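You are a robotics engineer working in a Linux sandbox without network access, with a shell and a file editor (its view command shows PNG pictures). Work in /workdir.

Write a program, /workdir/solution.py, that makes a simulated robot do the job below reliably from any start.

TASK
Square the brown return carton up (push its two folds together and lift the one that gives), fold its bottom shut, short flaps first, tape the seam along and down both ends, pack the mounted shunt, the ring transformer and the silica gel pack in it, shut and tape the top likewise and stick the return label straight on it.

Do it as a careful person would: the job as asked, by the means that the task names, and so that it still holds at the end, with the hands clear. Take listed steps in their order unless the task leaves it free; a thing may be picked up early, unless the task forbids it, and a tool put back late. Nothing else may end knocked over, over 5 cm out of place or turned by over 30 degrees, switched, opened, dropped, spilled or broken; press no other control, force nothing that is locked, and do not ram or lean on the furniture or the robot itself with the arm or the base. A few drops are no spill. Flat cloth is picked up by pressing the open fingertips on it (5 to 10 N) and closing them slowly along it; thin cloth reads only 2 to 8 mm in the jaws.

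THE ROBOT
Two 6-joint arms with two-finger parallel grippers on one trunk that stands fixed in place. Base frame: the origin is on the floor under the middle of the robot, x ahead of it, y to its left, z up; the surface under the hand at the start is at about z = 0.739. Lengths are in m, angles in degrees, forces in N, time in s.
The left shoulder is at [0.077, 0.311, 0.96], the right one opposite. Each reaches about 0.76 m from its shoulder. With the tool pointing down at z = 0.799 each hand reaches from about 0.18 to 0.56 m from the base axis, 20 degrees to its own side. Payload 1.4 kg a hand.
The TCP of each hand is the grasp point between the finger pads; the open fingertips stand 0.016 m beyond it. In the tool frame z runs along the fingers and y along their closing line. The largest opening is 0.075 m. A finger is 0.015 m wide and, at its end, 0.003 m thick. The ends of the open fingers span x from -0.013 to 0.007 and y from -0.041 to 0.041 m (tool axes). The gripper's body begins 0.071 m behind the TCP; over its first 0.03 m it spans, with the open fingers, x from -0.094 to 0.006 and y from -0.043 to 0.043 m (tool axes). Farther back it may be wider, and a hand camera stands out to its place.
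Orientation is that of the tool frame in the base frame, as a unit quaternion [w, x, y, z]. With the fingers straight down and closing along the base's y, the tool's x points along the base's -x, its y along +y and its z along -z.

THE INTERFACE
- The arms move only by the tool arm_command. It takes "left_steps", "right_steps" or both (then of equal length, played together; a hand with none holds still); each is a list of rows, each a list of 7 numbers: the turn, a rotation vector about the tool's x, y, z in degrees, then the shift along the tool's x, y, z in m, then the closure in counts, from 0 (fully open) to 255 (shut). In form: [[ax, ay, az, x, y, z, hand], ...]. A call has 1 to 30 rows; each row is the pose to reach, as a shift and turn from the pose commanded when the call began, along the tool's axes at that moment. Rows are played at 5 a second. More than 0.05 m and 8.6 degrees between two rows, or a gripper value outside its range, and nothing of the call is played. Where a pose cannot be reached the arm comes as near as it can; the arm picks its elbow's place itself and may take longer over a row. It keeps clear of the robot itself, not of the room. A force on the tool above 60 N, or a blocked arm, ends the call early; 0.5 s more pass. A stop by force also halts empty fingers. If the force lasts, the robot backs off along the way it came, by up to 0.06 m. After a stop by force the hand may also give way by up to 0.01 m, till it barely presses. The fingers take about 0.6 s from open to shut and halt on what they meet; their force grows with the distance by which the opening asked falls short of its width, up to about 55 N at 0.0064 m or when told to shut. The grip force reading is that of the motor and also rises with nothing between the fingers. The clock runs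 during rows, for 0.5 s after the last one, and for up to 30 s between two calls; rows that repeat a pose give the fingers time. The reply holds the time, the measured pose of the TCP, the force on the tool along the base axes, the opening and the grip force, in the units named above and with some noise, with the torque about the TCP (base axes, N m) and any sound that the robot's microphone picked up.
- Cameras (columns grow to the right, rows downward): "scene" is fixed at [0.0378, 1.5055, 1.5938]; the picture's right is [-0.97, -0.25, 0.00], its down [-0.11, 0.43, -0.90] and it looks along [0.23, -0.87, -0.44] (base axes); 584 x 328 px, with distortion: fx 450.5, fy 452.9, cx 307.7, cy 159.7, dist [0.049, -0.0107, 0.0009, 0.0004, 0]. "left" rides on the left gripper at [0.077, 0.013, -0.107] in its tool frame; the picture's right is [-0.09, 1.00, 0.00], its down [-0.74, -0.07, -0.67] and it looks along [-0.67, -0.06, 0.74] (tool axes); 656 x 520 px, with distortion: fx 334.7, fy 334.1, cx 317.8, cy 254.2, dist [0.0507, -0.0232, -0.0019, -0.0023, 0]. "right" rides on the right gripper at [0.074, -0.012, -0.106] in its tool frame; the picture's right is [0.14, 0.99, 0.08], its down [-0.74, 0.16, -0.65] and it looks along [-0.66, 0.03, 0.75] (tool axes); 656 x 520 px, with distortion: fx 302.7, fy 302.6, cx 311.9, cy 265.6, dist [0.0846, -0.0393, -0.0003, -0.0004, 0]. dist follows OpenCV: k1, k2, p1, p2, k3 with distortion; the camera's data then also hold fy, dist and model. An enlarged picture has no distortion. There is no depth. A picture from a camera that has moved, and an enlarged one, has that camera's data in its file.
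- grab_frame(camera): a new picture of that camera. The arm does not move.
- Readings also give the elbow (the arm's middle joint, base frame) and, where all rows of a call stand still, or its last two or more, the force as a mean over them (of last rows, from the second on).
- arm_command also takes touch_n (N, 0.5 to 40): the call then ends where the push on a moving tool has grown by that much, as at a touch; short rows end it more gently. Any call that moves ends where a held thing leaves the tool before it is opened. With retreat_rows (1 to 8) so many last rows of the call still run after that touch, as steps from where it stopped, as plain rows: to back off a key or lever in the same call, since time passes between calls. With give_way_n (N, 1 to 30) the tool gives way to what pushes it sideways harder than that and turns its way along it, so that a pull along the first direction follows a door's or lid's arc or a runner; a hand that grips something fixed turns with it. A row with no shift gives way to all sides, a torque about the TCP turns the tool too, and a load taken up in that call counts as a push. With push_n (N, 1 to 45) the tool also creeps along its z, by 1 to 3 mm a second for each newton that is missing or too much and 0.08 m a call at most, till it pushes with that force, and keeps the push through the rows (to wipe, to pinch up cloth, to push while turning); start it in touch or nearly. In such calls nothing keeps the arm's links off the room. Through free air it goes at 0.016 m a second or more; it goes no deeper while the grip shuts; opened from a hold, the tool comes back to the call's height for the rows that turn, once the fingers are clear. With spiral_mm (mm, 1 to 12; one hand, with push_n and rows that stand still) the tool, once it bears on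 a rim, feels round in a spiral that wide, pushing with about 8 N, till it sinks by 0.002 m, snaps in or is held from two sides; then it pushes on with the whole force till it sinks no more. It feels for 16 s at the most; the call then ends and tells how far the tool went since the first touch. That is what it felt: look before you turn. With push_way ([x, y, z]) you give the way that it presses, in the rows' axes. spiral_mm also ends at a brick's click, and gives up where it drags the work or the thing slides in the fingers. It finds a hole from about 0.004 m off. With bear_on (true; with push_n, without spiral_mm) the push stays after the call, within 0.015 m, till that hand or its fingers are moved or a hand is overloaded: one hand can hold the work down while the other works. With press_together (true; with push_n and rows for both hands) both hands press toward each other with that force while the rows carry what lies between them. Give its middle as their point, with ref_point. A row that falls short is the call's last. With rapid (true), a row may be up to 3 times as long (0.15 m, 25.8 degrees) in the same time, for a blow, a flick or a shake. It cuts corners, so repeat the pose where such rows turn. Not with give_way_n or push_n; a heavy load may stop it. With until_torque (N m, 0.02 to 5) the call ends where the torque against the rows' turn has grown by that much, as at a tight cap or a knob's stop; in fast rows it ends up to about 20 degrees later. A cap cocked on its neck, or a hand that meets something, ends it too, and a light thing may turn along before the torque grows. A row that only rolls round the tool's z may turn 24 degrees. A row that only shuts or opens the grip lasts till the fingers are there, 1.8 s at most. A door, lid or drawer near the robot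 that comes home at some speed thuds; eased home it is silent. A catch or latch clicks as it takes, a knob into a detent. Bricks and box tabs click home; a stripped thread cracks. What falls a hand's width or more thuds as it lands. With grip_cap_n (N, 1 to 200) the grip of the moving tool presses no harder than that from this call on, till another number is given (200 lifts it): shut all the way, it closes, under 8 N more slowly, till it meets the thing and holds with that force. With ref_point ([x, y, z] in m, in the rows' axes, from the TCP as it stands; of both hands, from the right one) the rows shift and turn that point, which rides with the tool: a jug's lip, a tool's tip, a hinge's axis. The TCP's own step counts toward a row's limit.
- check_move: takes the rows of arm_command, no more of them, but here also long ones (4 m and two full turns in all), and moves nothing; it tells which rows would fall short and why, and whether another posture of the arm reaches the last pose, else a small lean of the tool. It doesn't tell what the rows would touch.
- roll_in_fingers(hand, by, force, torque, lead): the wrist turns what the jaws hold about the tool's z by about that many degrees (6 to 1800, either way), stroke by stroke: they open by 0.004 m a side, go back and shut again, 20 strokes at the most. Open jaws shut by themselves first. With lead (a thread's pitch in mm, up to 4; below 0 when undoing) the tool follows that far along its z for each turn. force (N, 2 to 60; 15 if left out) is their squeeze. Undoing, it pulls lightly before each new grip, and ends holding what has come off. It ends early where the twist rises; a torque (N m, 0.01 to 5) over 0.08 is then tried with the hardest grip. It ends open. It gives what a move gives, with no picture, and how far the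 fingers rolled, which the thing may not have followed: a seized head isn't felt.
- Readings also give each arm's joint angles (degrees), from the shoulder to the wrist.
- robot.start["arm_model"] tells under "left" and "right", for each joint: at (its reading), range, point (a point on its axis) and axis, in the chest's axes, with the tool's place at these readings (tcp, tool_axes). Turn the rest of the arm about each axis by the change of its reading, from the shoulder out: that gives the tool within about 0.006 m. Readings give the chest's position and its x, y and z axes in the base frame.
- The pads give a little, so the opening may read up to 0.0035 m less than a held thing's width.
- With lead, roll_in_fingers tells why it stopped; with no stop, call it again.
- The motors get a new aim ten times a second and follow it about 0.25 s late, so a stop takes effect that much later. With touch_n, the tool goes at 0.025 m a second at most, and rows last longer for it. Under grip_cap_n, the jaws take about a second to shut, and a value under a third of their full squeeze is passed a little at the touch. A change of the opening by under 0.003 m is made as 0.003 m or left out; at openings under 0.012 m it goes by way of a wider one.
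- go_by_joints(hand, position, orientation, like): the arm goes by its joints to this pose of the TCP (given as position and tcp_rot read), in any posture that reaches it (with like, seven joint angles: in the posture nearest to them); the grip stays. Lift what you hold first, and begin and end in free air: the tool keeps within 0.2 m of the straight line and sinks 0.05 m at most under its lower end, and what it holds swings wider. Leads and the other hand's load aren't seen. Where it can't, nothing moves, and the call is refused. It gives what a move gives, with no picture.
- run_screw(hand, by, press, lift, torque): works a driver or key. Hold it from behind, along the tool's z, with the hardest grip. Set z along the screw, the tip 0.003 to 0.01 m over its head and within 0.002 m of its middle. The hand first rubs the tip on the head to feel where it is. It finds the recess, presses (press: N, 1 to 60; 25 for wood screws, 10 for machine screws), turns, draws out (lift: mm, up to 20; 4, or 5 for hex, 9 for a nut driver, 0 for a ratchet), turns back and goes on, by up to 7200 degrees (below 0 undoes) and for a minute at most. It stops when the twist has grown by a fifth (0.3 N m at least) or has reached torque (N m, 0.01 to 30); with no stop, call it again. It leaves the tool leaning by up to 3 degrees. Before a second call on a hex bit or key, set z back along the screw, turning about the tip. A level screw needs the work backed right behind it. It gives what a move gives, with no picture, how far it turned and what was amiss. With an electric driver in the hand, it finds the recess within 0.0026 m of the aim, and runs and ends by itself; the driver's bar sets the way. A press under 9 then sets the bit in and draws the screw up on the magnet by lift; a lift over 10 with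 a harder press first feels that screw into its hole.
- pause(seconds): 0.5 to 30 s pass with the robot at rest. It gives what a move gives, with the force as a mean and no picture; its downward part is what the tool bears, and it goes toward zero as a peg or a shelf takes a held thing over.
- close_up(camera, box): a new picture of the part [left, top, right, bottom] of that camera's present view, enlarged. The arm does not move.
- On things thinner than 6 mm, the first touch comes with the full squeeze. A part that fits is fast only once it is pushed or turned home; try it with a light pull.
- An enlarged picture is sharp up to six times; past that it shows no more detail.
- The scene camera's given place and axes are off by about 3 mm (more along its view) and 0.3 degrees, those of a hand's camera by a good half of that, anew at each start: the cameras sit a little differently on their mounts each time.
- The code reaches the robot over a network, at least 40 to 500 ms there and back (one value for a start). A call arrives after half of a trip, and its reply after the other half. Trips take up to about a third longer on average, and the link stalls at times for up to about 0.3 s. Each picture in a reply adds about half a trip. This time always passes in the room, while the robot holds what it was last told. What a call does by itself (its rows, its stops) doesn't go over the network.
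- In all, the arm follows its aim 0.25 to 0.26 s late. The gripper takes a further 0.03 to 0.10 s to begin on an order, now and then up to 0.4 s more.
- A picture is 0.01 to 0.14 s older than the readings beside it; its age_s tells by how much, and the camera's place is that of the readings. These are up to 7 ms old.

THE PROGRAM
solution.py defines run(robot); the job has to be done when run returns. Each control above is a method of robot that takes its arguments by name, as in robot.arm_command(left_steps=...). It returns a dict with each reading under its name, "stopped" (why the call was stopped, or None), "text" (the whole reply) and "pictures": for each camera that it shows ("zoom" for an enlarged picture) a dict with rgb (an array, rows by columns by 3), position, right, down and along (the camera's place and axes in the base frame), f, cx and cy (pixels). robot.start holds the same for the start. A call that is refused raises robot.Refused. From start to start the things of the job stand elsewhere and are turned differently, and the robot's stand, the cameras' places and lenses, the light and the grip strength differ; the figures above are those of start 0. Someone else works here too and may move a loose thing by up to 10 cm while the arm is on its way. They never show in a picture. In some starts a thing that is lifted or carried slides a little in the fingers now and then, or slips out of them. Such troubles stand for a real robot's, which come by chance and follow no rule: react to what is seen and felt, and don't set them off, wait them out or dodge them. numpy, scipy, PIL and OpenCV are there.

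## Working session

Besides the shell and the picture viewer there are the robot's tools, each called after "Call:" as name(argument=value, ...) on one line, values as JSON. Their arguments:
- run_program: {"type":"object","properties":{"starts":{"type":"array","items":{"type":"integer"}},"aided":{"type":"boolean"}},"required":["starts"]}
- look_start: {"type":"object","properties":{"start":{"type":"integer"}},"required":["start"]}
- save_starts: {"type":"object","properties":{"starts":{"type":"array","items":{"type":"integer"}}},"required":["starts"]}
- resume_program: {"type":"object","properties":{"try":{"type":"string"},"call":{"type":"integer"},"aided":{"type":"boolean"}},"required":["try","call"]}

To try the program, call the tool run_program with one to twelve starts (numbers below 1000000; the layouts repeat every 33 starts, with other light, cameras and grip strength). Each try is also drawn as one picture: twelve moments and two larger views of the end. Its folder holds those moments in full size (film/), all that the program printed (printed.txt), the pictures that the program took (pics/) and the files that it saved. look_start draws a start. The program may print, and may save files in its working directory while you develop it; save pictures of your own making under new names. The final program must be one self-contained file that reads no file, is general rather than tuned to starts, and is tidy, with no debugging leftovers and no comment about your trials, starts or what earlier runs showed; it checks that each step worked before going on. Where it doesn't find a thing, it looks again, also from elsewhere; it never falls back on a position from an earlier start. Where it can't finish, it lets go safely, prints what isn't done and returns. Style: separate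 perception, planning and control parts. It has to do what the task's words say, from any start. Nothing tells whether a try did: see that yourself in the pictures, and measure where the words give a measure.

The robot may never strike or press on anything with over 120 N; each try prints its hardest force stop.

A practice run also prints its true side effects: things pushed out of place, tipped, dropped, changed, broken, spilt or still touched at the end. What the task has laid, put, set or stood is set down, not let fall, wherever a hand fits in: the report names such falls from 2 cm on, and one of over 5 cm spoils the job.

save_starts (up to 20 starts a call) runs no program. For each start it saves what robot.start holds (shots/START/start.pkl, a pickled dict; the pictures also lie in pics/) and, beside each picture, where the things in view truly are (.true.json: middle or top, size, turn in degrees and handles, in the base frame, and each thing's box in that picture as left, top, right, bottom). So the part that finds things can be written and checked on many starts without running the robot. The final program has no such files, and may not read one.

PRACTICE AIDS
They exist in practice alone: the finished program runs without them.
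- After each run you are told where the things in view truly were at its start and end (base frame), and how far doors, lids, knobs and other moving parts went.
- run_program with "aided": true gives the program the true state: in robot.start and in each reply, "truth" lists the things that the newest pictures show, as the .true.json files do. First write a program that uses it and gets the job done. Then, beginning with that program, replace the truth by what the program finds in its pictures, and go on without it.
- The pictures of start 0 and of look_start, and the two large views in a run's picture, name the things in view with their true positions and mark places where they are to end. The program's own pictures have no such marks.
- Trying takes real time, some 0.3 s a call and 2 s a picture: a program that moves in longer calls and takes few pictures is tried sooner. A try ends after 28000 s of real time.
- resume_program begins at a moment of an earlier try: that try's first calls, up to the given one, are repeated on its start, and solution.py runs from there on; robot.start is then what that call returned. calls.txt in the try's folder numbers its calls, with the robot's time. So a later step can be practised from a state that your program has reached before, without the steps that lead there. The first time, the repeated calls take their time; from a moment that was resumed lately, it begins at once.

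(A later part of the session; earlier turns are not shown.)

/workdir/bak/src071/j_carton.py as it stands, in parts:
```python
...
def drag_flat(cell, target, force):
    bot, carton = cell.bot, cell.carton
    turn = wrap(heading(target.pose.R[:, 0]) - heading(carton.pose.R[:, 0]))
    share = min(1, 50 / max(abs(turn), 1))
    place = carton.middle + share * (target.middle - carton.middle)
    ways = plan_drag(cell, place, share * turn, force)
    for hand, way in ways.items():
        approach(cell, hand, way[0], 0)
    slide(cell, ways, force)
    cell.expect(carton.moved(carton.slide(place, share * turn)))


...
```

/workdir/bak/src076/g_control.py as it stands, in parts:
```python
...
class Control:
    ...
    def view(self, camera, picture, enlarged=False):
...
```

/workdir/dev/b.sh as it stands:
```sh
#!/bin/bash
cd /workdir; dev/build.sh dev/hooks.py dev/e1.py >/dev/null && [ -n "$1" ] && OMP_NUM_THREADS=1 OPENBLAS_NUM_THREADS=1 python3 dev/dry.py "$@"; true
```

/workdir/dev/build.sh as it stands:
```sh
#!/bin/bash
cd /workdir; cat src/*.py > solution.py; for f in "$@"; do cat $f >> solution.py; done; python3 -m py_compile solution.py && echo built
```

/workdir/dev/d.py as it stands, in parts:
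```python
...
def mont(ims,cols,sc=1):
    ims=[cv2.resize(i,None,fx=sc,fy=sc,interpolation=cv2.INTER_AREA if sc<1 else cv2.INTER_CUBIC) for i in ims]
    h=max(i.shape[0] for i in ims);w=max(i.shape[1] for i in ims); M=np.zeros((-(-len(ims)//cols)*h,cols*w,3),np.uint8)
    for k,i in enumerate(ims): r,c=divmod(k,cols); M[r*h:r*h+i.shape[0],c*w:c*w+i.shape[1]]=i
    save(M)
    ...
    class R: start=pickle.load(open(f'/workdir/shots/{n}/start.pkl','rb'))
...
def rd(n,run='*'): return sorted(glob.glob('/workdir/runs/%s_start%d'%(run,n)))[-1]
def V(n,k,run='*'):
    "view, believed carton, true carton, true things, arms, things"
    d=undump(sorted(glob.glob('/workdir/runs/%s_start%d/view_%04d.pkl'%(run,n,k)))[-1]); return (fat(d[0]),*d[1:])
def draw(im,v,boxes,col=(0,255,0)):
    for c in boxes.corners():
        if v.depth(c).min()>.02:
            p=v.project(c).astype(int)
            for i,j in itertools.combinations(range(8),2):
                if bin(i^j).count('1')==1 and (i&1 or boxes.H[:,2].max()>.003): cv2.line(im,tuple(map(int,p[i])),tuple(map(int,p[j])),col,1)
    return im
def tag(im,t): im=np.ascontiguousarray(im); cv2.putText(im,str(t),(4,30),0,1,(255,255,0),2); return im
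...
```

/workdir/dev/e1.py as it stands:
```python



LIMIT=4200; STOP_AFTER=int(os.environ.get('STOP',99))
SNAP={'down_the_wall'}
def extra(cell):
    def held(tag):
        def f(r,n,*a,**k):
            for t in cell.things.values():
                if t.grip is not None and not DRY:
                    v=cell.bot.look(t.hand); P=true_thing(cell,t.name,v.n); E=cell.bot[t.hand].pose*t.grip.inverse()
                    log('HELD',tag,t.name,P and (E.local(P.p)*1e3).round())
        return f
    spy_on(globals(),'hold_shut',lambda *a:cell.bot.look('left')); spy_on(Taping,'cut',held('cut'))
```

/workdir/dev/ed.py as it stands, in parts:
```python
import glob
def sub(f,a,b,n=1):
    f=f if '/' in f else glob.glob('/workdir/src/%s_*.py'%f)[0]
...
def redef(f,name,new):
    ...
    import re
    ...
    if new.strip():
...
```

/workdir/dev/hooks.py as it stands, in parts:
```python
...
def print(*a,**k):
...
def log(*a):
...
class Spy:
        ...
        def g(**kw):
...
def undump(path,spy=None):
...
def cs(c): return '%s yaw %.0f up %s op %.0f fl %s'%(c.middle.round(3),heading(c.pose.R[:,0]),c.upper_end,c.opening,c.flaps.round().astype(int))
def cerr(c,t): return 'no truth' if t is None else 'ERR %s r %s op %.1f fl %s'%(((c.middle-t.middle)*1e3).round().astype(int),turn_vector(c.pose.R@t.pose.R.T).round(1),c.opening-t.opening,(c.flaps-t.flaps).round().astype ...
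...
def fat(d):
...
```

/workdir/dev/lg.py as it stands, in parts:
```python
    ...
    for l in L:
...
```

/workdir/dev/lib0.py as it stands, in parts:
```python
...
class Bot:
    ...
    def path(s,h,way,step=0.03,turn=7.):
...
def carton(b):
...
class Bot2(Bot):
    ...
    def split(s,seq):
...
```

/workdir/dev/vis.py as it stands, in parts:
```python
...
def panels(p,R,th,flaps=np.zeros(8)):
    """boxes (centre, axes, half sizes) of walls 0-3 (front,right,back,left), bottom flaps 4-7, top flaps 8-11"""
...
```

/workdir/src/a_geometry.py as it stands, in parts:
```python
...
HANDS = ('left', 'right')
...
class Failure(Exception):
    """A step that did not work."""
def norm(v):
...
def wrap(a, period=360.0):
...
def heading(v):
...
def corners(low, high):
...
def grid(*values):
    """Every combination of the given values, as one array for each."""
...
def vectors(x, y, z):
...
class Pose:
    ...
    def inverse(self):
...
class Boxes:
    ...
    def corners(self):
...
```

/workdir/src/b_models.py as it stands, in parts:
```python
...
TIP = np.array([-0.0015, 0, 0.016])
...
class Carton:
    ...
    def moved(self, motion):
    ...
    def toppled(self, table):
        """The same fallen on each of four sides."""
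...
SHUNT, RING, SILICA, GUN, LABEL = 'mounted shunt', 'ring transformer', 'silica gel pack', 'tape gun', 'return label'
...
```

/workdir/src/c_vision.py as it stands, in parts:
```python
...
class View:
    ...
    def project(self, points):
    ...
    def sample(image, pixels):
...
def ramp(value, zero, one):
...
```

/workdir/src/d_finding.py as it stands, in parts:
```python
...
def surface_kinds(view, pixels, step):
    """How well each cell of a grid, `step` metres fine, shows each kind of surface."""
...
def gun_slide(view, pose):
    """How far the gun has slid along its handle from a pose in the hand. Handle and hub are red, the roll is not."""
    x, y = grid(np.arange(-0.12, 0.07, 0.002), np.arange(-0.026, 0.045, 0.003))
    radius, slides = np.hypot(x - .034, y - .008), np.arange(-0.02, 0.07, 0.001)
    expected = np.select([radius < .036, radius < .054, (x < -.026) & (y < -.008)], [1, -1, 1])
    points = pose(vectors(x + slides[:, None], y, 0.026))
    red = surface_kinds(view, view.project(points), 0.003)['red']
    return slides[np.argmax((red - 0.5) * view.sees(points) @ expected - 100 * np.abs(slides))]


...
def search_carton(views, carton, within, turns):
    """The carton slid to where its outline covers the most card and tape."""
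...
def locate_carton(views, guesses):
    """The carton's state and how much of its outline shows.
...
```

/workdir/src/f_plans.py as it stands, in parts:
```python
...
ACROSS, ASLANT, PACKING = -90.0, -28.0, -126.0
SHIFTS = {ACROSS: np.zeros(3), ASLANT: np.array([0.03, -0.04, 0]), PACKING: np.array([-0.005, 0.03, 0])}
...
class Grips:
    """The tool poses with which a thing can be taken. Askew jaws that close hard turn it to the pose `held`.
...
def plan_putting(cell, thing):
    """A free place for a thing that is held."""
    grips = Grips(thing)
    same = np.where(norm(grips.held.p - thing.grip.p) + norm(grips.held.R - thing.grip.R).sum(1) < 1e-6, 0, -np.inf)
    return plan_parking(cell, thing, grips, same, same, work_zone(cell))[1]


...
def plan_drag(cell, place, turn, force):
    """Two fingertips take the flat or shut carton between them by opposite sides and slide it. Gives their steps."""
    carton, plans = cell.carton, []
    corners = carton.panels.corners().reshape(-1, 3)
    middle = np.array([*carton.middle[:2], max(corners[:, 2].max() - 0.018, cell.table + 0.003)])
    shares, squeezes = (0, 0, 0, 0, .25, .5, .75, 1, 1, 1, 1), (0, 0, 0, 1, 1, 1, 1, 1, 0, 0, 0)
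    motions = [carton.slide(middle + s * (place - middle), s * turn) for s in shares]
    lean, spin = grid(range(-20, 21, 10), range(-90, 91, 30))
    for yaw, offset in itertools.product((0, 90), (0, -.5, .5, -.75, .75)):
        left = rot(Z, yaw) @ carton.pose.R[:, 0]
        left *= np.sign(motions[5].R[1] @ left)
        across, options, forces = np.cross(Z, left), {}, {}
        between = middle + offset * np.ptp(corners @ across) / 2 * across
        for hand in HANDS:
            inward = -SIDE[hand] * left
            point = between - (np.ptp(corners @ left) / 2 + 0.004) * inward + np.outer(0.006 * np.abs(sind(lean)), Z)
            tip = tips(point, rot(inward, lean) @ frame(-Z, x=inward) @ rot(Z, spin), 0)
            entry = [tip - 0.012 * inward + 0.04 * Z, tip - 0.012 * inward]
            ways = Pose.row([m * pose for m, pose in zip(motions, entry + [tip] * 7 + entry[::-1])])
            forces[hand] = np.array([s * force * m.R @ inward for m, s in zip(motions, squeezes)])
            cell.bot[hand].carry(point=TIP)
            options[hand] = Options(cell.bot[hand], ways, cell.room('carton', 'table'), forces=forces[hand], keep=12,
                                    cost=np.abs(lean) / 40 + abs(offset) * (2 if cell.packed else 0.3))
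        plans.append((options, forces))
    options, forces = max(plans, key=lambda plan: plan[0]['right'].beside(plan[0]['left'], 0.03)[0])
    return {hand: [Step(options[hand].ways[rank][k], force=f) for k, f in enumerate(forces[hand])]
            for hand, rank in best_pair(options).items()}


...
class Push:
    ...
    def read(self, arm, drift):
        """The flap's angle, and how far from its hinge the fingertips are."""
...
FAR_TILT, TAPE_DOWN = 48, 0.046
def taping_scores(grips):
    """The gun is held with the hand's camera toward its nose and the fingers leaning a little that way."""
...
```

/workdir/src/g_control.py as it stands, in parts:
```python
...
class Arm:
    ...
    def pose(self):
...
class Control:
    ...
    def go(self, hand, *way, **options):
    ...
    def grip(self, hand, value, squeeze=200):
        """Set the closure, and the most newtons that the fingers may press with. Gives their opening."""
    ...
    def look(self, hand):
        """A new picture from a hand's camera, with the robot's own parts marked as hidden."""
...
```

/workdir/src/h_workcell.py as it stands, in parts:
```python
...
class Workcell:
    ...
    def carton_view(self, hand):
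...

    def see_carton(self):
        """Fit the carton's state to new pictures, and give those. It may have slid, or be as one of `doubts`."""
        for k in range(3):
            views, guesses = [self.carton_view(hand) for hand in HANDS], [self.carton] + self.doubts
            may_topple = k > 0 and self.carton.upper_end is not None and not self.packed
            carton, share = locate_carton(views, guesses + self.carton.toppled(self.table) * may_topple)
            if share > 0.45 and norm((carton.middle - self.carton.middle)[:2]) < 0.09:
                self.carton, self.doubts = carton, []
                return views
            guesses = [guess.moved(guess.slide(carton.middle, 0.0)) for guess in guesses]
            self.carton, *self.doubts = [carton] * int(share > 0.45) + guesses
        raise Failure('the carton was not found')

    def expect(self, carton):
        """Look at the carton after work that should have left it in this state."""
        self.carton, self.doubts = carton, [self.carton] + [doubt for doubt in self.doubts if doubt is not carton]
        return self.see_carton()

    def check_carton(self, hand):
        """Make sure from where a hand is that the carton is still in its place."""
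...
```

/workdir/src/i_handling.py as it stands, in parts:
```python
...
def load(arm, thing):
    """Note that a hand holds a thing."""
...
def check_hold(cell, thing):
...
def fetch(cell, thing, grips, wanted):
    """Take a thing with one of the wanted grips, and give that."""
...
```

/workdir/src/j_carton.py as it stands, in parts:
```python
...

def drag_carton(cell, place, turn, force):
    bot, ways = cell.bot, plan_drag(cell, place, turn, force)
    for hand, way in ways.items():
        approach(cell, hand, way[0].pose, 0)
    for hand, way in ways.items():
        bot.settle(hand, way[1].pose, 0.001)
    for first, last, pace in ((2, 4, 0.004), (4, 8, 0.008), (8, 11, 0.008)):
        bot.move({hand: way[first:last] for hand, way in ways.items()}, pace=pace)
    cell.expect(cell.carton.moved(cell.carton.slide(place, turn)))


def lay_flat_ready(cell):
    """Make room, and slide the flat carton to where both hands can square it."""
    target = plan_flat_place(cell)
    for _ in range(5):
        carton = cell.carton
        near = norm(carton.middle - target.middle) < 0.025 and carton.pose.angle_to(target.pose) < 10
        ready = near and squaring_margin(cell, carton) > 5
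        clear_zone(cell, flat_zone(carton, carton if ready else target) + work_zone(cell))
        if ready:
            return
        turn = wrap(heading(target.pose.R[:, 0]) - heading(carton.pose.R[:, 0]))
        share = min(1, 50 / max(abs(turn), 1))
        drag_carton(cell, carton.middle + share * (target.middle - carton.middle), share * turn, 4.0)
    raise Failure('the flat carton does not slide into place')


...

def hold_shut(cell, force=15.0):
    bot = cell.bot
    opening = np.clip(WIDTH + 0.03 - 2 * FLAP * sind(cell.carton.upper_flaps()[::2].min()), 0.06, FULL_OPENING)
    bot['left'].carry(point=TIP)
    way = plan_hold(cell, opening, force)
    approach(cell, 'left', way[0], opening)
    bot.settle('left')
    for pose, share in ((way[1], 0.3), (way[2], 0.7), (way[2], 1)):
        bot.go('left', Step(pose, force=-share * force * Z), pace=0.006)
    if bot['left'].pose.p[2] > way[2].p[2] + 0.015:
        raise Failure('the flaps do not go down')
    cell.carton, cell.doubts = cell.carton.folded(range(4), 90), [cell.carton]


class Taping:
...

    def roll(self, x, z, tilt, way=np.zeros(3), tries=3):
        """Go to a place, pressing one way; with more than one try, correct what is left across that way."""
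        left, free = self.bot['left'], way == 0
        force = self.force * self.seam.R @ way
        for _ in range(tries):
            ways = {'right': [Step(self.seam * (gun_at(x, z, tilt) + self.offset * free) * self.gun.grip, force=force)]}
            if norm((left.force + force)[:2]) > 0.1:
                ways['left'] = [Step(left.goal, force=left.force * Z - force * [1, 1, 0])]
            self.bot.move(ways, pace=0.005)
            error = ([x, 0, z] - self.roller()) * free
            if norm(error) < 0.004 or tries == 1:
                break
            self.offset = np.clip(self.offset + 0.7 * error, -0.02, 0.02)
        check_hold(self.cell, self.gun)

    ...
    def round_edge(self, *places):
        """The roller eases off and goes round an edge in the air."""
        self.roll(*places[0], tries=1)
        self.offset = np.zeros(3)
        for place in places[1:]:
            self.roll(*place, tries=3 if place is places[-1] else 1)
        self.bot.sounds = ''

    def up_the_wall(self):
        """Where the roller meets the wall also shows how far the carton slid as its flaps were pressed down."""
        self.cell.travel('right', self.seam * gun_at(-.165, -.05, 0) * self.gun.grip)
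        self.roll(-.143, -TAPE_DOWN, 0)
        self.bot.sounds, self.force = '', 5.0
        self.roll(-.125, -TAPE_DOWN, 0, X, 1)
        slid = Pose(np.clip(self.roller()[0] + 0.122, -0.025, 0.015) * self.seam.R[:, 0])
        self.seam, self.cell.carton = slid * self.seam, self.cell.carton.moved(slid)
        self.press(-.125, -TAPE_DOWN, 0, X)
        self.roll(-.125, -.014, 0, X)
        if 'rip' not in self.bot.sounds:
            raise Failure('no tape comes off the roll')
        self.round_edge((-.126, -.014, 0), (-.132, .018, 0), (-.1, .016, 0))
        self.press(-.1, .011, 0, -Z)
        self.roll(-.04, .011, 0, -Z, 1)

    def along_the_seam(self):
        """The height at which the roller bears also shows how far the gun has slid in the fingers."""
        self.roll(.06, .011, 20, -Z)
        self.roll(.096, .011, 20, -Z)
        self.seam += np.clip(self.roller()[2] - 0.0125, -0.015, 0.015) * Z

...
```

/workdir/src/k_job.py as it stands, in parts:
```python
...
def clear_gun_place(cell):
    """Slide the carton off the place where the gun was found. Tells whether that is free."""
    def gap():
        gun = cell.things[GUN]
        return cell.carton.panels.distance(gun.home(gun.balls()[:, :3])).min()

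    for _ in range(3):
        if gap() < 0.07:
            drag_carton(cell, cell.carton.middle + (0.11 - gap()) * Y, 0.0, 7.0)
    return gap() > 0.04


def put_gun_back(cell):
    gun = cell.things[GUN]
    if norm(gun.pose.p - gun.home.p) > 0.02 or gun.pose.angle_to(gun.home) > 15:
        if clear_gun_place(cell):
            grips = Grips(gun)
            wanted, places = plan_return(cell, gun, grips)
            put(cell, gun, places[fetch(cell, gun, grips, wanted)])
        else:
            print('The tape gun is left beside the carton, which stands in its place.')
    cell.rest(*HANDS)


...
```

View /workdir/dev/m.png

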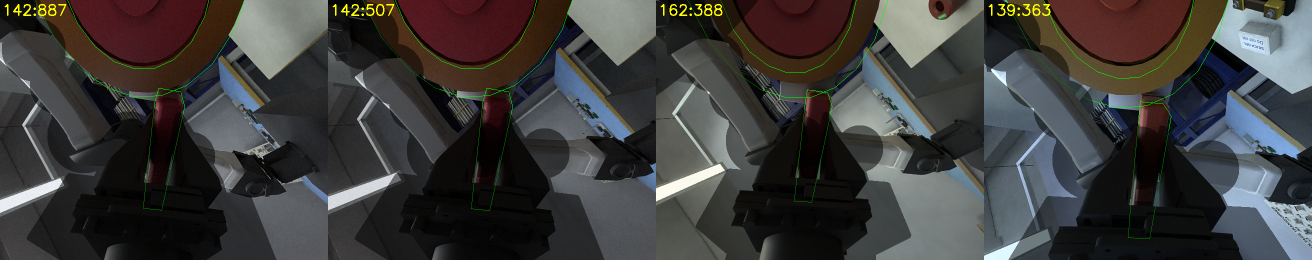

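```bash
cd /workdir; cat > dev/tgun2.py <<'EOF'
exec(open('/workdir/dev/d.py').read())
out=[]
for d in sorted(glob.glob('/workdir/runs/0[78]*_start*')):
    if not os.path.exists(d+'/log.txt'): continue
    for l in open(d+'/log.txt'):
        if 'HELD cut' in l:
            k=int(l.split()[0])
            try: D=undump(d+'/view_%04d.pkl'%k)
            except Exception as e: continue
            v=fat(D[0]); g=D[5][GUN]; P=D[4]['right'][0]*g.grip.inverse()
            r=[]
            for xs,ys,z in (((.012,.016),(0,.015),.026),((-.011,-.004),(0,.015),.024),((-.042,-.03),(-.022,-.014),.021)):
                x,y=grid(np.linspace(*xs,5),np.linspace(*ys,5)); c=v.sample(v.colour,v.project(P(vectors(x,y,z)))[None])[0]-[0,*v.grey]
                r.append(np.median(c[:,1]-.8*c[:,2]))
            out.append(r)
print(np.percentile(out,[0,2,10,50,90,98,100],axis=0).T)
EOF
python3 dev/tgun2.py
```

```text
[[-0.085  0.485  0.667  0.891  1.15   1.216  1.249]
 [-0.283 -0.174 -0.122 -0.003  0.091  0.157  0.225]
 [ 0.567  0.625  0.707  0.967  1.241  1.375  1.516]]
```

```bash
cd /workdir; cat > /tmp/e.py <<'EOF'
exec(open('/workdir/dev/ed.py').read())
sub('d','''    red = surface_kinds(view, view.project(points), 0.003)['red']
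''','''    red = ramp((view.sample(view.colour, view.project(points))[..., 1:] - view.grey) @ [1, -0.8], .25, .45)
''')
EOF
grep -c "surface_kinds(view, view.project(points), 0.003)" src/d_finding.py && python3 /tmp/e.py; python3 dev/tgun.py; sed -n '/^def plan_hold/,/^def gun_at/p; /^def plan_steady/,/^def carton_floor/p; /^def seam_of/,/^def /p; /^def plan_long_flap/,/^def seam_of/p' src/f_plans.py; sed -n '/^class Arm/,/^class Control/p' src/g_control.py
```

```text
1
142 [-5. -3. -1.  0.  1.  4. 60.] [-8. -4. -3. -2. -1.  1.  5.]
('071_start139', 363, 8.000000000000025, array([ 8., -3.,  2.]))
('076_start162', 388, 9.000000000000025, array([ 4., -3., -6.]))
('082_start218', 388, 6.000000000000023, array([ 5., -2., -1.]))
('086_start290', 811, 60.000000000000064, array([68.,  1., 15.]))
def plan_long_flap(cell, side):
    """The hand that folds a long flap, its push, and the other hand's way to back the opposite wall."""
    carton, out = cell.carton, -cell.carton.outward(side)
    hand = 'left' if out @ carton.lid(ASLANT).R[:, 1] < 0 else 'right'
    push = Push(carton, side, 93, LONG_FLAP_OPENINGS[hand])
    opening, arm = LONG_FLAP_OPENINGS[OTHER[hand]], cell.bot[OTHER[hand]]
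    if opening:
        spin, lean, tilt = grid((0, 180), range(10, 71, 5), [0])
    else:
        spin, lean, tilt = grid(range(0, 360, 30), range(10, 61, 10), range(-45, 46, 15))
    pose = tips(carton.panels.C[2 - side] + (HALF_HEIGHT[0] - 0.012) * Z + 0.005 * out,
                rot(np.cross(Z, out), lean) @ rot(out, tilt) @ frame(-Z, x=out) @ rot(Z, spin))
    arm.carry(point=TIP)
    options = {hand: push.options(cell, hand), arm.hand: Options(
        arm, Pose.row([pose + 0.03 * out] + [pose] * 6), cell.room('carton'), carton.panels,
        np.abs(lean - 35) / 100, opening, push.counterforces(), bare=0.025)}
    ranks = best_pair(options)
    push.choose(options[hand].index[ranks[hand]])
    return hand, push, options[arm.hand].ways[ranks[arm.hand]]


def seam_of(carton):
def seam_of(carton):
    """The middle of the shut seam, with x the way the tape is laid."""
    return carton.lid(ASLANT + 180) + CARD / 2 * Z


def plan_hold(cell, opening, force):
def plan_hold(cell, opening, force):
    """The left fingers come down astride the seam and hold both long flaps."""
    seam = seam_of(cell.carton)
    lean, spin = grid((26, 32, 38), (0, 180))
    ways = Pose.row([seam * tips([0.04, 0, z], rot(Y, lean) @ DOWN @ rot(Z, spin)) for z in (0.078, 0.033, 0.002)])
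    options = Options(cell.bot['left'], ways, cell.room('carton'), cost=np.abs(lean - 32) / 30, opening=opening,
                      forces=np.outer([0, .5, 1], -force * Z))
    return best_of([(options,)], 'hold the flaps down')[0].ways[0]


def gun_at(x, z, tilt):
def plan_steady(cell, seam, grip, force):
    """Where the left fingertip holds the carton: on the laid tape, clear of the gun, and not with its narrow edge."""
    stages = [(.098, .012, 20), (.104, .017, 36), (.136, .018, FAR_TILT),
              (.126, -.016, FAR_TILT), (.126, -TAPE_DOWN, 30)]
    pushes = np.array([[0, 0, -6], [0, 0, 0], [0, 0, 0], [-6, 0, 0], [-6, 0, 0]]) @ seam.R.T
    gun = seam * Pose.row([gun_at(*stage) for stage in stages]) * grip
    x, y, way, dip, spin = grid(
        (-.07, -.055, -.04), (-.008, -.02), range(70, 151, 8), range(25, 56, 5), range(0, 360, 20))
    tip = seam * tips(vectors(x, y, .003), rot(Z, way) @ rot(Y, 90 + dip) @ rot(Z, spin))
    cost = -30 * y - dip / 60 + 2 * ramp(np.abs(tip.R[:, 2, 1]), 0.5, 0.2)
    forces = np.outer([0, 1, 1, 1, 1], -force * Z) - pushes * [1, 1, 0]
    options = {'right': Options(cell.bot['right'], gun[None], cell.room('carton'), opening=0.022, forces=pushes),
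               'left': Options(cell.bot['left'], Pose.row([tip + 0.04 * Z] + [tip] * 4), cell.room('carton'),
                               cell.carton.panels, cost, forces=forces, bare=0.02, keep=1200)}
    return tip[options['left'].index[best_pair(options, 0.06)['left']]]


def plan_tip_over(cell, force):
    """Two finger pads take the long walls near a top corner and tip the carton over its far short edge.

    Gives each hand's way and pad, the direction from the right pad to the left one, and the carton's motion."""
    carton = cell.carton
    start = Pose(carton.middle, carton.lid(ASLANT).R)
    local, left = carton.panels.at(start.inverse()), start.R[:, 1]
    shares = np.array([0, 0, .17, .33, .5, .67, .83, 1, 1])
    gaps = np.array([.025, 0, 0, 0, 0, 0, 0, 0, .025])
    edge = np.array([LENGTH / 2 + CARD, 0, cell.table - start.p[2]])
    way = [start * (Pose().turned(rot(Y, 90 * s), edge) - 0.2 * min(1.7 * s, 1) * X) for s in shares]
    tilt, roll, lag, finger = grid((40, 50, 60, 70), range(-100, 21, 10), (0, 15, 30, 45), (1, -1))
    turns = [rot(Y, roll + lag * ramp(share, .17, .67) - 90 * share) for share in shares]
    pads, options = TIP + np.outer(finger, Y) * FULL_OPENING / 2, {}
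    for hand, s in SIDE.items():
        axes = rot(X, -s * tilt) @ frame(-Z, y=s * Y) @ rot(Z, 90 - 90 * finger)
        ways = Pose.row([w * Pose([-.09, s * (.091 + gap), .034], turn @ axes) * Pose(-pads)
                         for w, gap, turn in zip(way, gaps, turns)])
        cell.bot[hand].carry(point=TIP)
        options[hand] = Options(cell.bot[hand], ways, cell.room('carton'), [local.at(w) for w in way], -lag / 150,
                                FULL_OPENING, np.outer(gaps == 0, -s * force * left), bare=0)
    plans = {hand: (options[hand].ways[rank] - 0.012 * SIDE[hand] * left, pads[options[hand].index[rank]])
             for hand, rank in best_pair(options).items()}
    return plans, left, way[-1] * start.inverse()


def carton_walls(cell):
    return cell.carton.panels[[0, 1, 2, 3, 8, 9, 10, 11]]


def carton_floor(cell):
class Arm:
    """One arm's state: its readings, the pose it was told, and the true pose and force that this aims at."""

    def __init__(self, hand, model, reply):
        self.hand, self.model = hand, model
        self.read(reply)
        self.told, self.aim, self.grip = read_pose(reply, hand), self.q, closure(self.opening)
        self.force, self.spring, self.shortfalls = np.zeros(3), np.zeros(6), []
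        self.bearing, self.adrift, self.idle, self.squeeze = False, True, True, 200
        self.carry()

    def carry(self, balls=np.zeros((0, 4)), weight=0.0, middle=np.zeros(3), point=np.zeros(3)):
        """Note what the hand holds: its shape, weight and middle, and the point that it works with (tool frame)."""
        self.load_balls, self.weight, self.middle, self.point = balls, weight, middle, point

    def halt(self, told):
        """A stop of either arm takes the tension out of both."""
        self.told, self.aim, self.force, self.spring, self.adrift = told, self.q, np.zeros(3), np.zeros(6), True

    def read(self, reply):
        self.reading, self.opening = read_pose(reply, self.hand), reply[self.hand + '_grip_width']
        self.q = inverse(self.hand, self.reading.p, self.reading.R)

    @property
    def pose(self):
        return self.model.tool(self.q)

    @property
    def goal(self):
        return self.model.tool(self.aim)

    def told_joints(self):
        return inverse(self.hand, self.told.p, self.told.R)

    def tool_balls(self):
        return np.vstack([gripper_balls(self.opening), self.load_balls])

    def balls(self):
        centres, radii = arm_balls(self.model, self.q[None], self.tool_balls())
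        return centres[0], radii

    def keep_out(self):
        """Balls round the arm where it is and where it was told to be: the robot keeps the other arm off these."""
        centres, radii = self.balls()
        told, told_radii = arm_balls(self.model.as_read(), self.told_joints(), np.zeros((0, 4)))
        return np.vstack([centres, told]), np.concatenate([radii, told_radii])

    def twist(self, q, force, point):
        """How far the joints' springs are wound up by a force at a point of the tool."""
        p, R, points, axes = self.model.chain(q)
        torque = (np.cross((p + R @ point)[..., None, :] - points, force[..., None, :]) * axes).sum(-1)
        return np.degrees(torque / JOINT_STIFFNESS)

    def sample(self, steps, counts):
        """Joint angles, closures and forces of the rows that lead through these steps."""
        poses, grips, forces, pose, grip, force = [], [], [], self.goal, self.grip, self.force
        for step, count in zip(steps, counts):
            grip = grip if step.grip is None else step.grip
            new_force = force if step.force is None else np.asarray(step.force, float)
            for share in np.arange(1, count + 1) / count:
                poses.append(pose.towards(step.pose, share))
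                grips.append(grip)
                forces.append(force + share * (new_force - force))
            pose, force = step.pose, new_force
        q = self.model.joints(poses)
        if np.any((q < JOINT_LOW - 3) | (q > JOINT_HIGH + 3)):
            raise Failure('a pose is out of the %s arm\'s reach' % self.hand)
        return q, grips, np.array(forces)

    def lead(self, q, forces):
        """Joint angles to ask for, so that the arm gets to q against its friction and exerts these forces."""
        springs = self.twist(q, forces, self.point) + self.twist(q, self.weight * Z, self.middle)
        at = self.aim if self.bearing else self.q
        slack = np.clip(self.told_joints() - self.spring - at + JOINT_BIAS, -friction_band(at), friction_band(at))
        asked = []
        for target in q:
            moves = np.abs(target - at) > 0.12
            slack = np.where(moves, friction_band(target) * np.sign(target - at), 0.75 * slack)
            at = np.where(moves, target, at)
            asked.append(at + slack - JOINT_BIAS)
        return np.clip(asked + springs, JOINT_LOW + 1, JOINT_HIGH - 1), springs


class Control:
```

```bash
cd /workdir; ls runs/086_start290/view_08* | sed 's/.*view_//; s/.pkl//' | tr '\n' ' '; cat > dev/twide.py <<'EOF'
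exec(open('/workdir/dev/d.py').read())
ks=sorted(int(f[-8:-4]) for f in glob.glob(rd(290,'086')+'/view_08*.pkl')); ks=[k for k in ks if k>811]
ims=[]
for a,b in zip(ks[0:6:2],ks[1:6:2]):
    (va,c,tc,*_),(vb,_,tc2,*_)=V(290,a,'086'),V(290,b,'086'); tc=tc2 or tc
    t=time.time(); g=search_carton([va,vb],c,0.3,range(-90,90,15)); t1=time.time()-t
    f,share=locate_carton([va,vb],[g])
    print(a,b,'believed',cs(c),'\n  true',tc and cs(tc),'\n  coarse',cerr(g,tc),'\n  fit %.2f'%share,cerr(f,tc),'%.1f s'%t1)
    ims+=[tag(draw(v.rgb.copy(),v,g.panels),k) for v,k in((va,a),(vb,b))]
mont(ims,3,.6)
EOF
python3 dev/twide.py
```

```text
0811 0822 0824 0826 0828 0830 0832 0835 0837 0839 0841 0843 0845 0848 0851 0853 0856 0858 0861 822 824 believed [ 0.455 -0.04   0.784] yaw -29 up 1 op 88 fl [90 90 90 90 90 90 90 90] 
  true [0.284 0.233 0.785] yaw -91 up 1 op 88 fl [90 90 90 90 52 92 53 94] 
  coarse ERR [ 0 26  0] r [-0.   0.1  2.6] op -0.0 fl [ 0  0  0  0 38 -2 37 -4] 
  fit 0.78 ERR [ 2 18  0] r [-0.   0.1  1.4] op -1.0 fl [ 0  0  0  0 38 -2 37 -4] 0.1 s
826 828 believed [ 0.451 -0.037  0.784] yaw -29 up 1 op 88 fl [90 90 90 90 90 90 90 90] 
  true [0.284 0.233 0.785] yaw -91 up 1 op 88 fl [90 90 90 90 52 92 53 94] 
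  coarse ERR [-4 30  0] r [-0.   0.1  2.6] op -0.0 fl [ 0  0  0  0 38 -2 37 -4] 
  fit 0.57 ERR [-2  1  0] r [-0.   0.1  1. ] op -3.3 fl [ 0  0  0  0 38 -2 37 -4] 0.1 s
830 832 believed [ 0.581 -0.14   0.784] yaw -29 up 1 op 88 fl [90 90 90 90 90 90 90 90] 
  true [0.284 0.233 0.785] yaw -91 up 1 op 88 fl [90 90 90 90 52 92 53 94] 
  coarse ERR [ -3 -74   0] r [-0.   0.1 32.7] op -0.0 fl [ 0  0  0  0 38 -2 37 -4] 
  fit 0.61 ERR [-1  4  0] r [-0.   0.1 -0.1] op -0.8 fl [ 0  0  0  0 38 -2 37 -4] 0.1 s
```

View /workdir/dev/m.png

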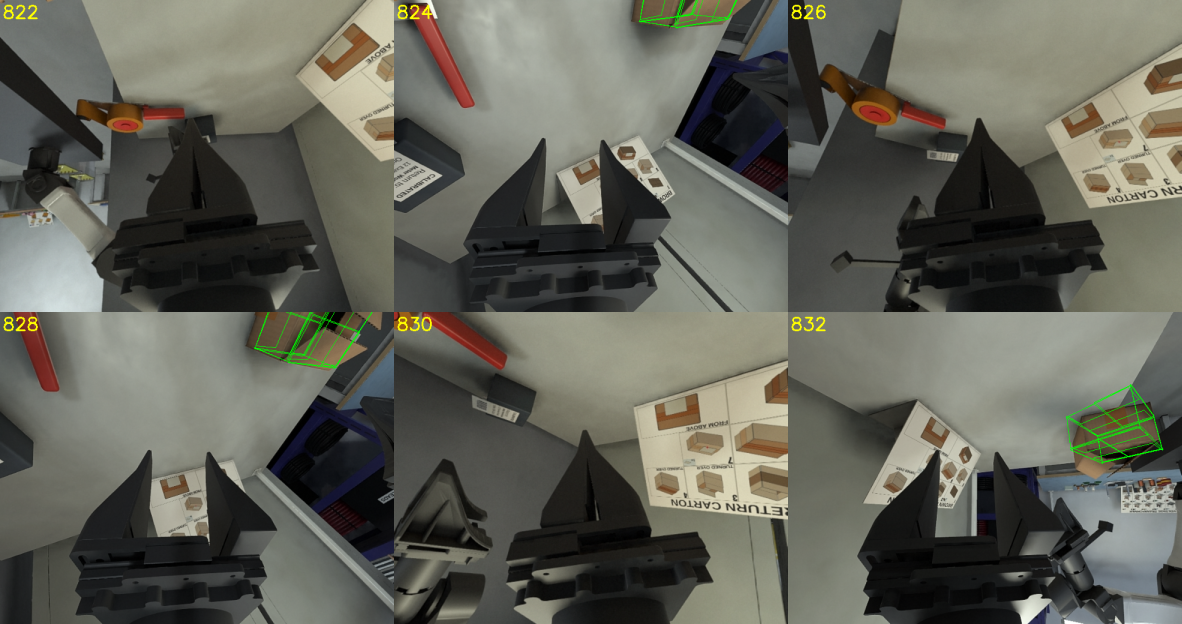

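```bash
cd /workdir; cat > dev/toff.py <<'EOF'
exec(open('/workdir/dev/d.py').read())
for k in (4,11):
    out=[]
    for f in sorted(glob.glob('/workdir/runs/0[78]*_start*/%d.ckpt'%k)):
        try: c=undump(f)[0]
        except Exception as e: continue
        d=(c.carton.middle-c.spot-SHIFTS[ASLANT])[:2]*1e3; out.append([*d,norm(d),wrap(heading(c.carton.pose.R[:,0])-ASLANT,180)])
    print(k,len(out)); print(np.percentile(out,[0,2,10,50,90,98,100],axis=0).T.round())
EOF
python3 dev/toff.py; sed -n 1,200p dev/dry.py | cut -c1-220
```

```text
4 69
[[ -6.  -5.  -1.   5.  10.  13.  14.]
 [-22. -15. -11.  -4.   3.  11.  19.]
 [  1.   2.   5.   8.  15.  21.  22.]
 [ -5.  -3.  -3.  -2.  -1.  -0.   0.]]
11 67
[[-11.  -9.  -6.  -2.   1.   2.   3.]
 [ -9.  -7.  -6.  -2.   0.   2.   6.]
 [  1.   1.   1.   4.   7.  11.  15.]
 [ -2.  -2.  -1.  -1.   0.   1.   1.]]
# kinematic dry run of solution.py (reach and python errors only): dry.py start [start...]
import sys,re,os,pickle,glob,json,shutil,numpy as np
os.environ['OMP_NUM_THREADS']='1'
src=open(os.environ.get('SOL','/workdir/solution.py')).read()
for n in map(int,sys.argv[1:]):
    G={'__name__':'sol'}; exec(compile(src,'solution.py','exec'),G); globals().update({k:v for k,v in G.items() if k[0]!='_' and k not in('n','G','src')})
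    d='/tmp/dry/%d'%n; shutil.rmtree(d,ignore_errors=True); os.makedirs(d); os.chdir(d); T=json.load(open('/workdir/dev/layouts.json'))[str(n)]
    class R:
        class Refused(Exception): pass
        def __init__(s):
            s.s0=pickle.load(open('/workdir/shots/%d/start.pkl'%n,'rb')); s.t=0
            s.p={h:read_pose(s.s0,h) for h in HANDS}; s.w={h:.075 for h in s.p}; s.start=s.reply(); s.start['pictures']=s.s0['pictures']
        def reply(s,stopped=None):
            o={'stopped':stopped,'time':s.t,'text':'','pictures':{},'heard':'rip'}
            for h,p in s.p.items():
                q=Rotation.from_matrix(p.R).as_quat(); o.update({h+'_position':p.p,h+'_tcp_rot':q[[3,0,1,2]],h+'_force':[0,0,0],h+'_moment':[0,0,0],h+'_grip_width':max(s.w[h],.002),h+'_grip_force':0})
            return o
        def arm_command(s,**k):
            for h in s.p:
                if h+'_steps' in k:
                    rows=k[h+'_steps']; i=len(rows)//4 if 'touch_n' in k else len(rows)-1; r=rows[i]; s.p[h]=s.p[h]*Pose(r[3:6],turn_matrix(r[:3])); s.w[h]=.075*(1-r[6]/255)
            s.t+=len(rows)*.2+.8; return s.reply('stopped in row %d as was asked'%(i+1) if 'touch_n' in k else None)
        def pause(s,seconds): return s.reply()
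        def go_by_joints(s,**k): return s.reply()
    rng=np.random.default_rng(n)
    def survey(c):
        c.table=T['table']; P=lambda k,z:Pose([*T[k][:2],c.table+z],rot(Z,T[k][2]))
        c.carton=Carton(P('carton',.002)); c.rest(*HANDS); desk=P('desk',0); c.lay_out(desk,.6,desk*Pose([.46,0,0],LEAFLET_TILT))
        for k in BUILDS: c.things[k]=Thing(k,P(k,LOOKS[k].level))
    def see_carton(c,*a,**k):
        c.carton=c.carton.moved(c.carton.slide(c.carton.middle+rng.normal(0,.004,3),rng.normal(0,1.5))); c.doubts=[]; return [c.carton_view(h) for h in HANDS]
    play=Control._play
    def _play(b,plans,*a,**k):
        r=play(b,plans,*a,**k)
        for h in plans: b[h].q=b[h].aim
        return r
    def read(a,reply):
        a.reading=read_pose(reply,a.hand)
        if not hasattr(a,'q'): p=read_pose(reply,a.hand); a.q=inverse(a.hand,p.p,p.R)
        a.opening,a.felt=reply[a.hand+'_grip_width'],np.zeros(3)
    class V: pass
    Control._play=_play; Arm.read=read; Control.look=lambda *a:V()
    Workcell.survey=survey; Workcell.see_carton=see_carton; Workcell.glance=lambda c,t:True; Workcell.check_carton=lambda c,h:None
    Workcell.see=lambda c,t:c.watch(t.hand,t.pose.p,.32)
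    Workcell.find_inside=lambda c,t:c.watch(t.hand,carton_floor(c).p,.38) and True
    def find_label(c):
        top=seam_of(c.carton); [c.watch(h,top.p,.3) for h in HANDS]; c.nl=getattr(c,'nl',0)+1; return top*Pose(.031*Y,rot(Z,90)) if c.nl>1 else None
    G['find_label']=find_label
    G['check_hold']=lambda *a:None; G['is_taped']=lambda *a:True; G['STEPS']=(('find',survey),)+STEPS[1:]
    exec(open('/workdir/dev/drymore.py').read())
    print('--',n,end=' '); r=R(); G['run'](r); print('robot t %.0f'%r.t,flush=True)
```

```bash
cd /workdir; cat > /tmp/e.py <<'EOF'
exec(open('/workdir/dev/ed.py').read())
redef('h','see_carton','''
    def see_carton(self):
        """Fit the carton's state to new pictures, and give those. It may have slid, or be as one of `doubts`."""
        known = [self.carton] + self.doubts
        for k in range(5):
            views, guesses = [self.carton_view(hand) for hand in HANDS], [self.carton] + self.doubts
            may_topple = k > 0 and self.carton.upper_end is not None and not self.packed
            carton, share = locate_carton(views, guesses + self.carton.toppled(self.table) * may_topple)
            if share > 0.45 and norm((carton.middle - self.carton.middle)[:2]) < 0.09:
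                self.carton, self.doubts = carton, []
                return views
            if share > 0.45 or k < 2:
                guesses = [guess.moved(guess.slide(carton.middle, 0.0)) for guess in guesses]
            else:
                guesses = [search_carton(views, guess.moved(guess.slide(self.spot, 0.0)), 0.3, range(-90, 90, 15))
                           for guess in known]
            self.carton, *self.doubts = [carton] * int(share > 0.45) + guesses
        raise Failure('the carton was not found')
''')
sub('f','''    same = np.where(norm(grips.held.p - thing.grip.p) + norm(grips.held.R - thing.grip.R).sum(1) < 1e-6, 0, -np.inf)
''','''    unlike = norm(grips.held.p - thing.grip.p) + norm(grips.held.R - thing.grip.R).sum(1)
    same = np.where(unlike < unlike.min() + 1e-6, 0, -np.inf)
''')
sub('f','''    """Two fingertips take the flat or shut carton between them by opposite sides and slide it. Gives their steps."""
''','''    """Two fingertips take the carton between them by opposite sides and slide it. Gives their steps.

    Where it stands on its open flaps they ease it up, or it might tip."""
''')
sub('f','''max(corners[:, 2].max() - 0.018, cell.table + 0.003)])
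''','''max(carton.panels[:4].corners()[..., 2].max() - 0.018, cell.table + 0.003)])
    lift = 0.012 * Z * (middle[2] > cell.table + 0.12)
''')
sub('f','''    motions = [carton.slide(middle + s * (place - middle), s * turn) for s in shares]
    lean''','''    motions = [carton.slide(middle + s * (place - middle), s * turn) + lift * (0 < s < 1) for s in shares]
    lean''')
sub('j','''def hold_shut(cell''','''def slide_back(cell):
    """Bring the carton, which has no flap left standing, back to where it can be taped."""
    for _ in range(5):
        carton = cell.carton
        way = (cell.spot + SHIFTS[ASLANT] - carton.middle) * [1, 1, 0]
        turn = wrap(ASLANT - heading(carton.pose.R[:, 0]), 180)
        if norm(way) < 0.05 and abs(turn) < 14:
            return
        share = 1 / max(1, abs(turn) / 35, norm(way) / 0.15)
        drag_carton(cell, carton.middle + share * way, share * turn)
    raise Failure('the carton does not slide into place')


def hold_shut(cell''')
sub('j','''def drag_carton(cell, place, turn, force):
    bot, ways = cell.bot, plan_drag(cell, place, turn, force)''','''def drag_carton(cell, place, turn):
    bot, ways = cell.bot, plan_drag(cell, place, turn, 7.0 if cell.packed else 4.0)''')
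sub('j','share * turn, 4.0)','share * turn)')
sub('k','* Y, 0.0, 7.0)','* Y, 0.0)')
sub('j','''    def roll(self, x, z''','''    def check_grip(self, most=0.035):
        """Look how the gun sits in the fingers, and allow for a slide up to this long."""
        arm, gun = self.bot['right'], self.gun
        check_hold(self.cell, gun)
        slide = gun_slide(self.bot.look('right'), arm.pose * gun.grip.inverse())
        if abs(slide) > 0.0065:
            gun.grip = gun.grip - slide * X
            load(arm, gun)
        if abs(gun.grip(TIP)[0] - gun.build.spot[0]) > most:
            raise Failure('the tape gun has slid in the fingers')

    def roll(self, x, z''')
sub('j','''        self.roll(*places[0], tries=1)
''','''        self.check_grip()
        self.roll(*places[0], tries=1)
''')
sub('j','''        self.roll(-.143, -TAPE_DOWN, 0)
''','''        self.check_grip(0.018)
        self.roll(-.143, -TAPE_DOWN, 0)
''')
sub('j','''        """The height at which the roller bears also shows how far the gun has slid in the fingers."""
        self.roll(.06, .011, 20, -Z)
        self.roll(.096, .011, 20, -Z)
''','''        """The height at which the roller bears also shows how far down the other wall it has to go."""
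        self.roll(.06, .011, 20, -Z)
        self.roll(.096, .011, 20, -Z)
        self.check_grip()
''')
sub('j','''    grips = Grips(gun)
    fetch(cell, gun, grips, taping_scores(grips))''','''    slide_back(cell)
    grips = Grips(gun)
    fetch(cell, gun, grips, taping_scores(grips))''')
EOF
python3 /tmp/e.py; cat dev/drymore.py; grep -n "def __sub__\|def __add__" -A2 src/a_geometry.py; python3 dev/unused.py
```

```text
if os.environ.get('DBG'):
    fw=Space.find_way
    def find_way(s,a,b,*k):
        try: return fw(s,a,b,*k)
        except Failure:
            c,r=arm_balls(s.model,np.array([a,b]),s.tool_balls)
            print('NOWAY',a.round(),b.round(),s.clearance(np.array([a,b])),(s.obstacles.distance(c)-r).min(1),(s.obstacles.distance(c)-r).argmin(1),s.model.tool(b).p,s.model.tool(b).R[:,2]); raise
    Space.find_way=find_way
    sm=Arm.sample
    def sample(a,steps,counts):
        try: return sm(a,steps,counts)
        except Failure:
            print('REACH',[(f.name,f.lineno) for f in __import__('traceback').extract_stack()[-5:-1]],a.aim.round(),a.model.joints([s.pose for s in steps]).round()); raise
    Arm.sample=sample
116:    def __add__(self, shift):
117-        return Pose(self.p + shift, self.R)
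118-
119:    def __sub__(self, shift):
120-        return Pose(self.p - shift, self.R)
121-
--
151:    def __add__(self, other):
152-        return Boxes(*(np.concatenate(pair) for pair in ((self.C, other.C), (self.R, other.R), (self.H, other.H))))
153-
unused ['run']
3166 lines; >120: 0 >130: 0 max 120
[]
['geometry', 'models of the arms and of the carton', 'perception: pictures and edge fitting', 'perception: finding things on the table', "perception: the carton's state", 'planning: clearance and ways', 'planning: the moves of the job', 'control: soft arms in true coordinates', 'control: getting about and looking round', 'control: handling loose things', 'control: working on the carton', 'the job']
```

```bash
cd /workdir; cat >> dev/drymore.py <<'EOF'
_slides=[float(x) for x in os.environ.get('SLIDE','').split(',') if x]
G['gun_slide']=lambda *a:_slides.pop(0) if _slides else 0.0
if os.environ.get('SHOVE'):
    _sb=G['slide_back']; _done=set()
    def slide_back(c):
        if c.carton.upper_end not in _done:
            _done.add(c.carton.upper_end); x,y,t=map(float,os.environ['SHOVE'].split(',')); c.carton=c.carton.moved(c.carton.slide(c.carton.middle+[x,y,0],t))
        _sb(c)
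    G['slide_back']=slide_back
EOF
time dev/b.sh 0; SLIDE=0.06,0.01,0,0.015 dev/b.sh 26; SHOVE=-0.1,0.2,-60 dev/b.sh 26; grep -A1 drag_carton /tmp/dry/26/log.txt | grep PAIR; SHOVE=0.04,-0.06,25 dev/b.sh 3;  grep -A1 drag_carton /tmp/dry/3/log.txt | grep PAIR
```

```text
-- 0 DONE
real 32 cpu 32
robot t 1591
-- 26 Trouble while trying to tape the bottom: the tape gun has slid in the fingers.
EXC KeyError('tape gun') [('tape_seam', 2995)]
Trouble while trying to tape the top: 'tape gun'.
EXC KeyError('tape gun') [('tape_seam', 2995)]
Trouble while trying to tape the top: 'tape gun'.
EXC KeyError('tape gun') [('tape_seam', 2995)]
Trouble while trying to tape the top: 'tape gun'.
EXC KeyError('tape gun') [('tape_seam', 2995)]
Trouble while trying to tape the top: 'tape gun'.
EXC KeyError('tape gun') [('tape_seam', 2995)]
Trouble while trying to tape the top: 'tape gun'.
EXC KeyError('tape gun') [('tape_seam', 2995)]
Trouble while trying to tape the top: 'tape gun'.
EXC KeyError('tape gun') [('tape_seam', 2995)]
Trouble while trying to tape the top: 'tape gun'.
EXC KeyError('tape gun') [('tape_seam', 2995)]
Trouble while trying to tape the top: 'tape gun'.
FAILED 11 tape the top
real 23 cpu 23
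robot t 1218
-- 26 DONE
real 34 cpu 34
robot t 1748
15 t30 PAIR plan_drag [27. 24. inf] [22. 37. inf]
26 t62 PAIR plan_drag [30. 27. inf] [43. 38. inf]
198 t533 PAIR plan_drag [16. 55. inf] [21. 39. inf]
208 t567 PAIR plan_drag [16. 38. inf] [ 7. 44. inf]
514 t1324 PAIR plan_drag [33. 53. inf] [14. 35. inf]
524 t1359 PAIR plan_drag [21. 44. inf] [ 9. 42. inf]
622 t1660 PAIR plan_drag [24. 38. inf] [11. 40. inf]
-- 3 DONE
real 31 cpu 31
robot t 1599
15 t30 PAIR plan_drag [24. 27. inf] [15. 31. inf]
185 t472 PAIR plan_drag [23. 41. inf] [16. 51. inf]
472 t1200 PAIR plan_drag [13. 30. inf] [ 6. 42. inf]
573 t1507 PAIR plan_drag [38. 39. inf] [ 2. 31. inf]
real	0m32.496s
user	0m31.264s
sys	0m1.213s
```

```bash
cd /workdir; python3 dev/lg.py 278:6:30; python3 dev/lg.py 280:6:30; python3 dev/lg.py 285:6:30; python3 dev/lg.py 285:8:30
```

```text
-- 278 6
459 >pick mounted shunt
463 GLANCE mounted shunt [463] [0.398 0.286] 37 m 0.94 v 1.00 s 0.95 ERR [-3. 3.] 0.2
466 GRIP left 0.0336
467 WEIGHT 2.0 left 2
467 PACK [-15. 51.651 15.941] z [-0.174 0.401 -0.9 ] tilt 24 beside 1000 gaps [67. 22. 22. 21. 14. 10. 1.] m 33
471 >set_down mounted shunt
479 CARTON [0.431 0.022 0.798] yaw -128 up 1 op 88 fl [90 90 90 90 0 0 0 0]
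482 FIND mounted shunt [482] None
484 FIND mounted shunt [484] None
486 FIND mounted shunt [486] None
-- 280 6
414 PARK mounted shunt [0.53 0.407] -73
414 >pick mounted shunt
417 GLANCE mounted shunt [417] [0.519 0.415] 4 m 0.86 v 1.00 s 1.01 ERR [-0. 5.] -0.2
422 GRIP left 0.0357
424 WEIGHT 4.7 left -2
424 >put mounted shunt
425 >set_down mounted shunt
429 >pick mounted shunt
432 GLANCE mounted shunt [432] [0.529 0.413] -74 m 0.93 v 1.00 s 1.01 ERR [-2. 4.] -0.5
435 GRIP left 0.0357
437 WEIGHT 4.0 left 1
437 PACK [-15. 47.73 16.414] z [-0.174 0.401 -0.9 ] tilt 24 beside 1000 gaps [68. 21. 21. 21. 13. 9. 4.] m 29
441 >set_down mounted shunt
449 CARTON [0.429 0.028 0.794] yaw -129 up 1 op 88 fl [90 90 90 90 0 0 0 0]
451 FIND mounted shunt [451] None
453 FIND mounted shunt [453] None
455 FIND mounted shunt [455] None
-- 285 6
415 >pick mounted shunt
418 GLANCE mounted shunt [418] [0.481 0.358] 151 m 0.86 v 1.00 s 1.08 ERR [-1. 4.] 0.2
423 GRIP left 0.0386
425 WEIGHT 5.0 left 0
425 PACK [-15. 47.814 16.92 ] z [-0.174 0.401 -0.9 ] tilt 24 beside 1000 gaps [71. 25. 22. 19. 14. 8. 3.] m 34
429 >set_down mounted shunt
437 CARTON [0.424 0.029 0.803] yaw 54 up 1 op 89 fl [90 90 90 90 0 0 0 0]
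440 FIND mounted shunt [440] None
442 FIND mounted shunt [442] None
444 FIND mounted shunt [444] None
-- 285 8
469 PARK silica gel pack [0.549 0.353] -72
469 >pick silica gel pack
472 GLANCE silica gel pack [472] [0.701 0.298] -18 m 0.99 v 1.00 s 1.05 ERR [4. 6.] -1.6
478 GRIP left 0.055
479 GRIP left 0.0533
481 WEIGHT 1.3 left 4
481 >put silica gel pack
482 >set_down silica gel pack
486 >pick silica gel pack
488 GLANCE silica gel pack [488] [0.552 0.352] -72 m 0.98 v 1.00 s 1.04 ERR [3. 1.] -0.1
492 GRIP left 0.0533
493 GRIP left 0.0533
494 WEIGHT 0.5 left 4
494 PACK [-15. -7.288 2.807] z [0.087 0.104 -0.991] tilt 6 beside 4 gaps [58. 27. 17. 16. 9. -3. 1.] m 22
497 >set_down silica gel pack
505 CARTON [0.425 0.03 0.803] yaw 53 up 1 op 88 fl [90 90 90 90 0 0 0 0]
507 FIND silica gel pack [507] None
509 FIND silica gel pack [509] None
511 FIND silica gel pack [511] None
```

```bash
cd /workdir; echo "G['holds']=lambda *a:True" >> dev/drymore.py; SLIDE=0.06,0.01,0,0.015 dev/b.sh 26; python3 dev/v.py 278 3 0.65 482 484 486 280:451 453 455 285:440 442 507
```

```text
-- 26 Trouble while trying to tape the bottom: the tape gun has slid in the fingers.
DONE
real 35 cpu 35
robot t 1510
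```

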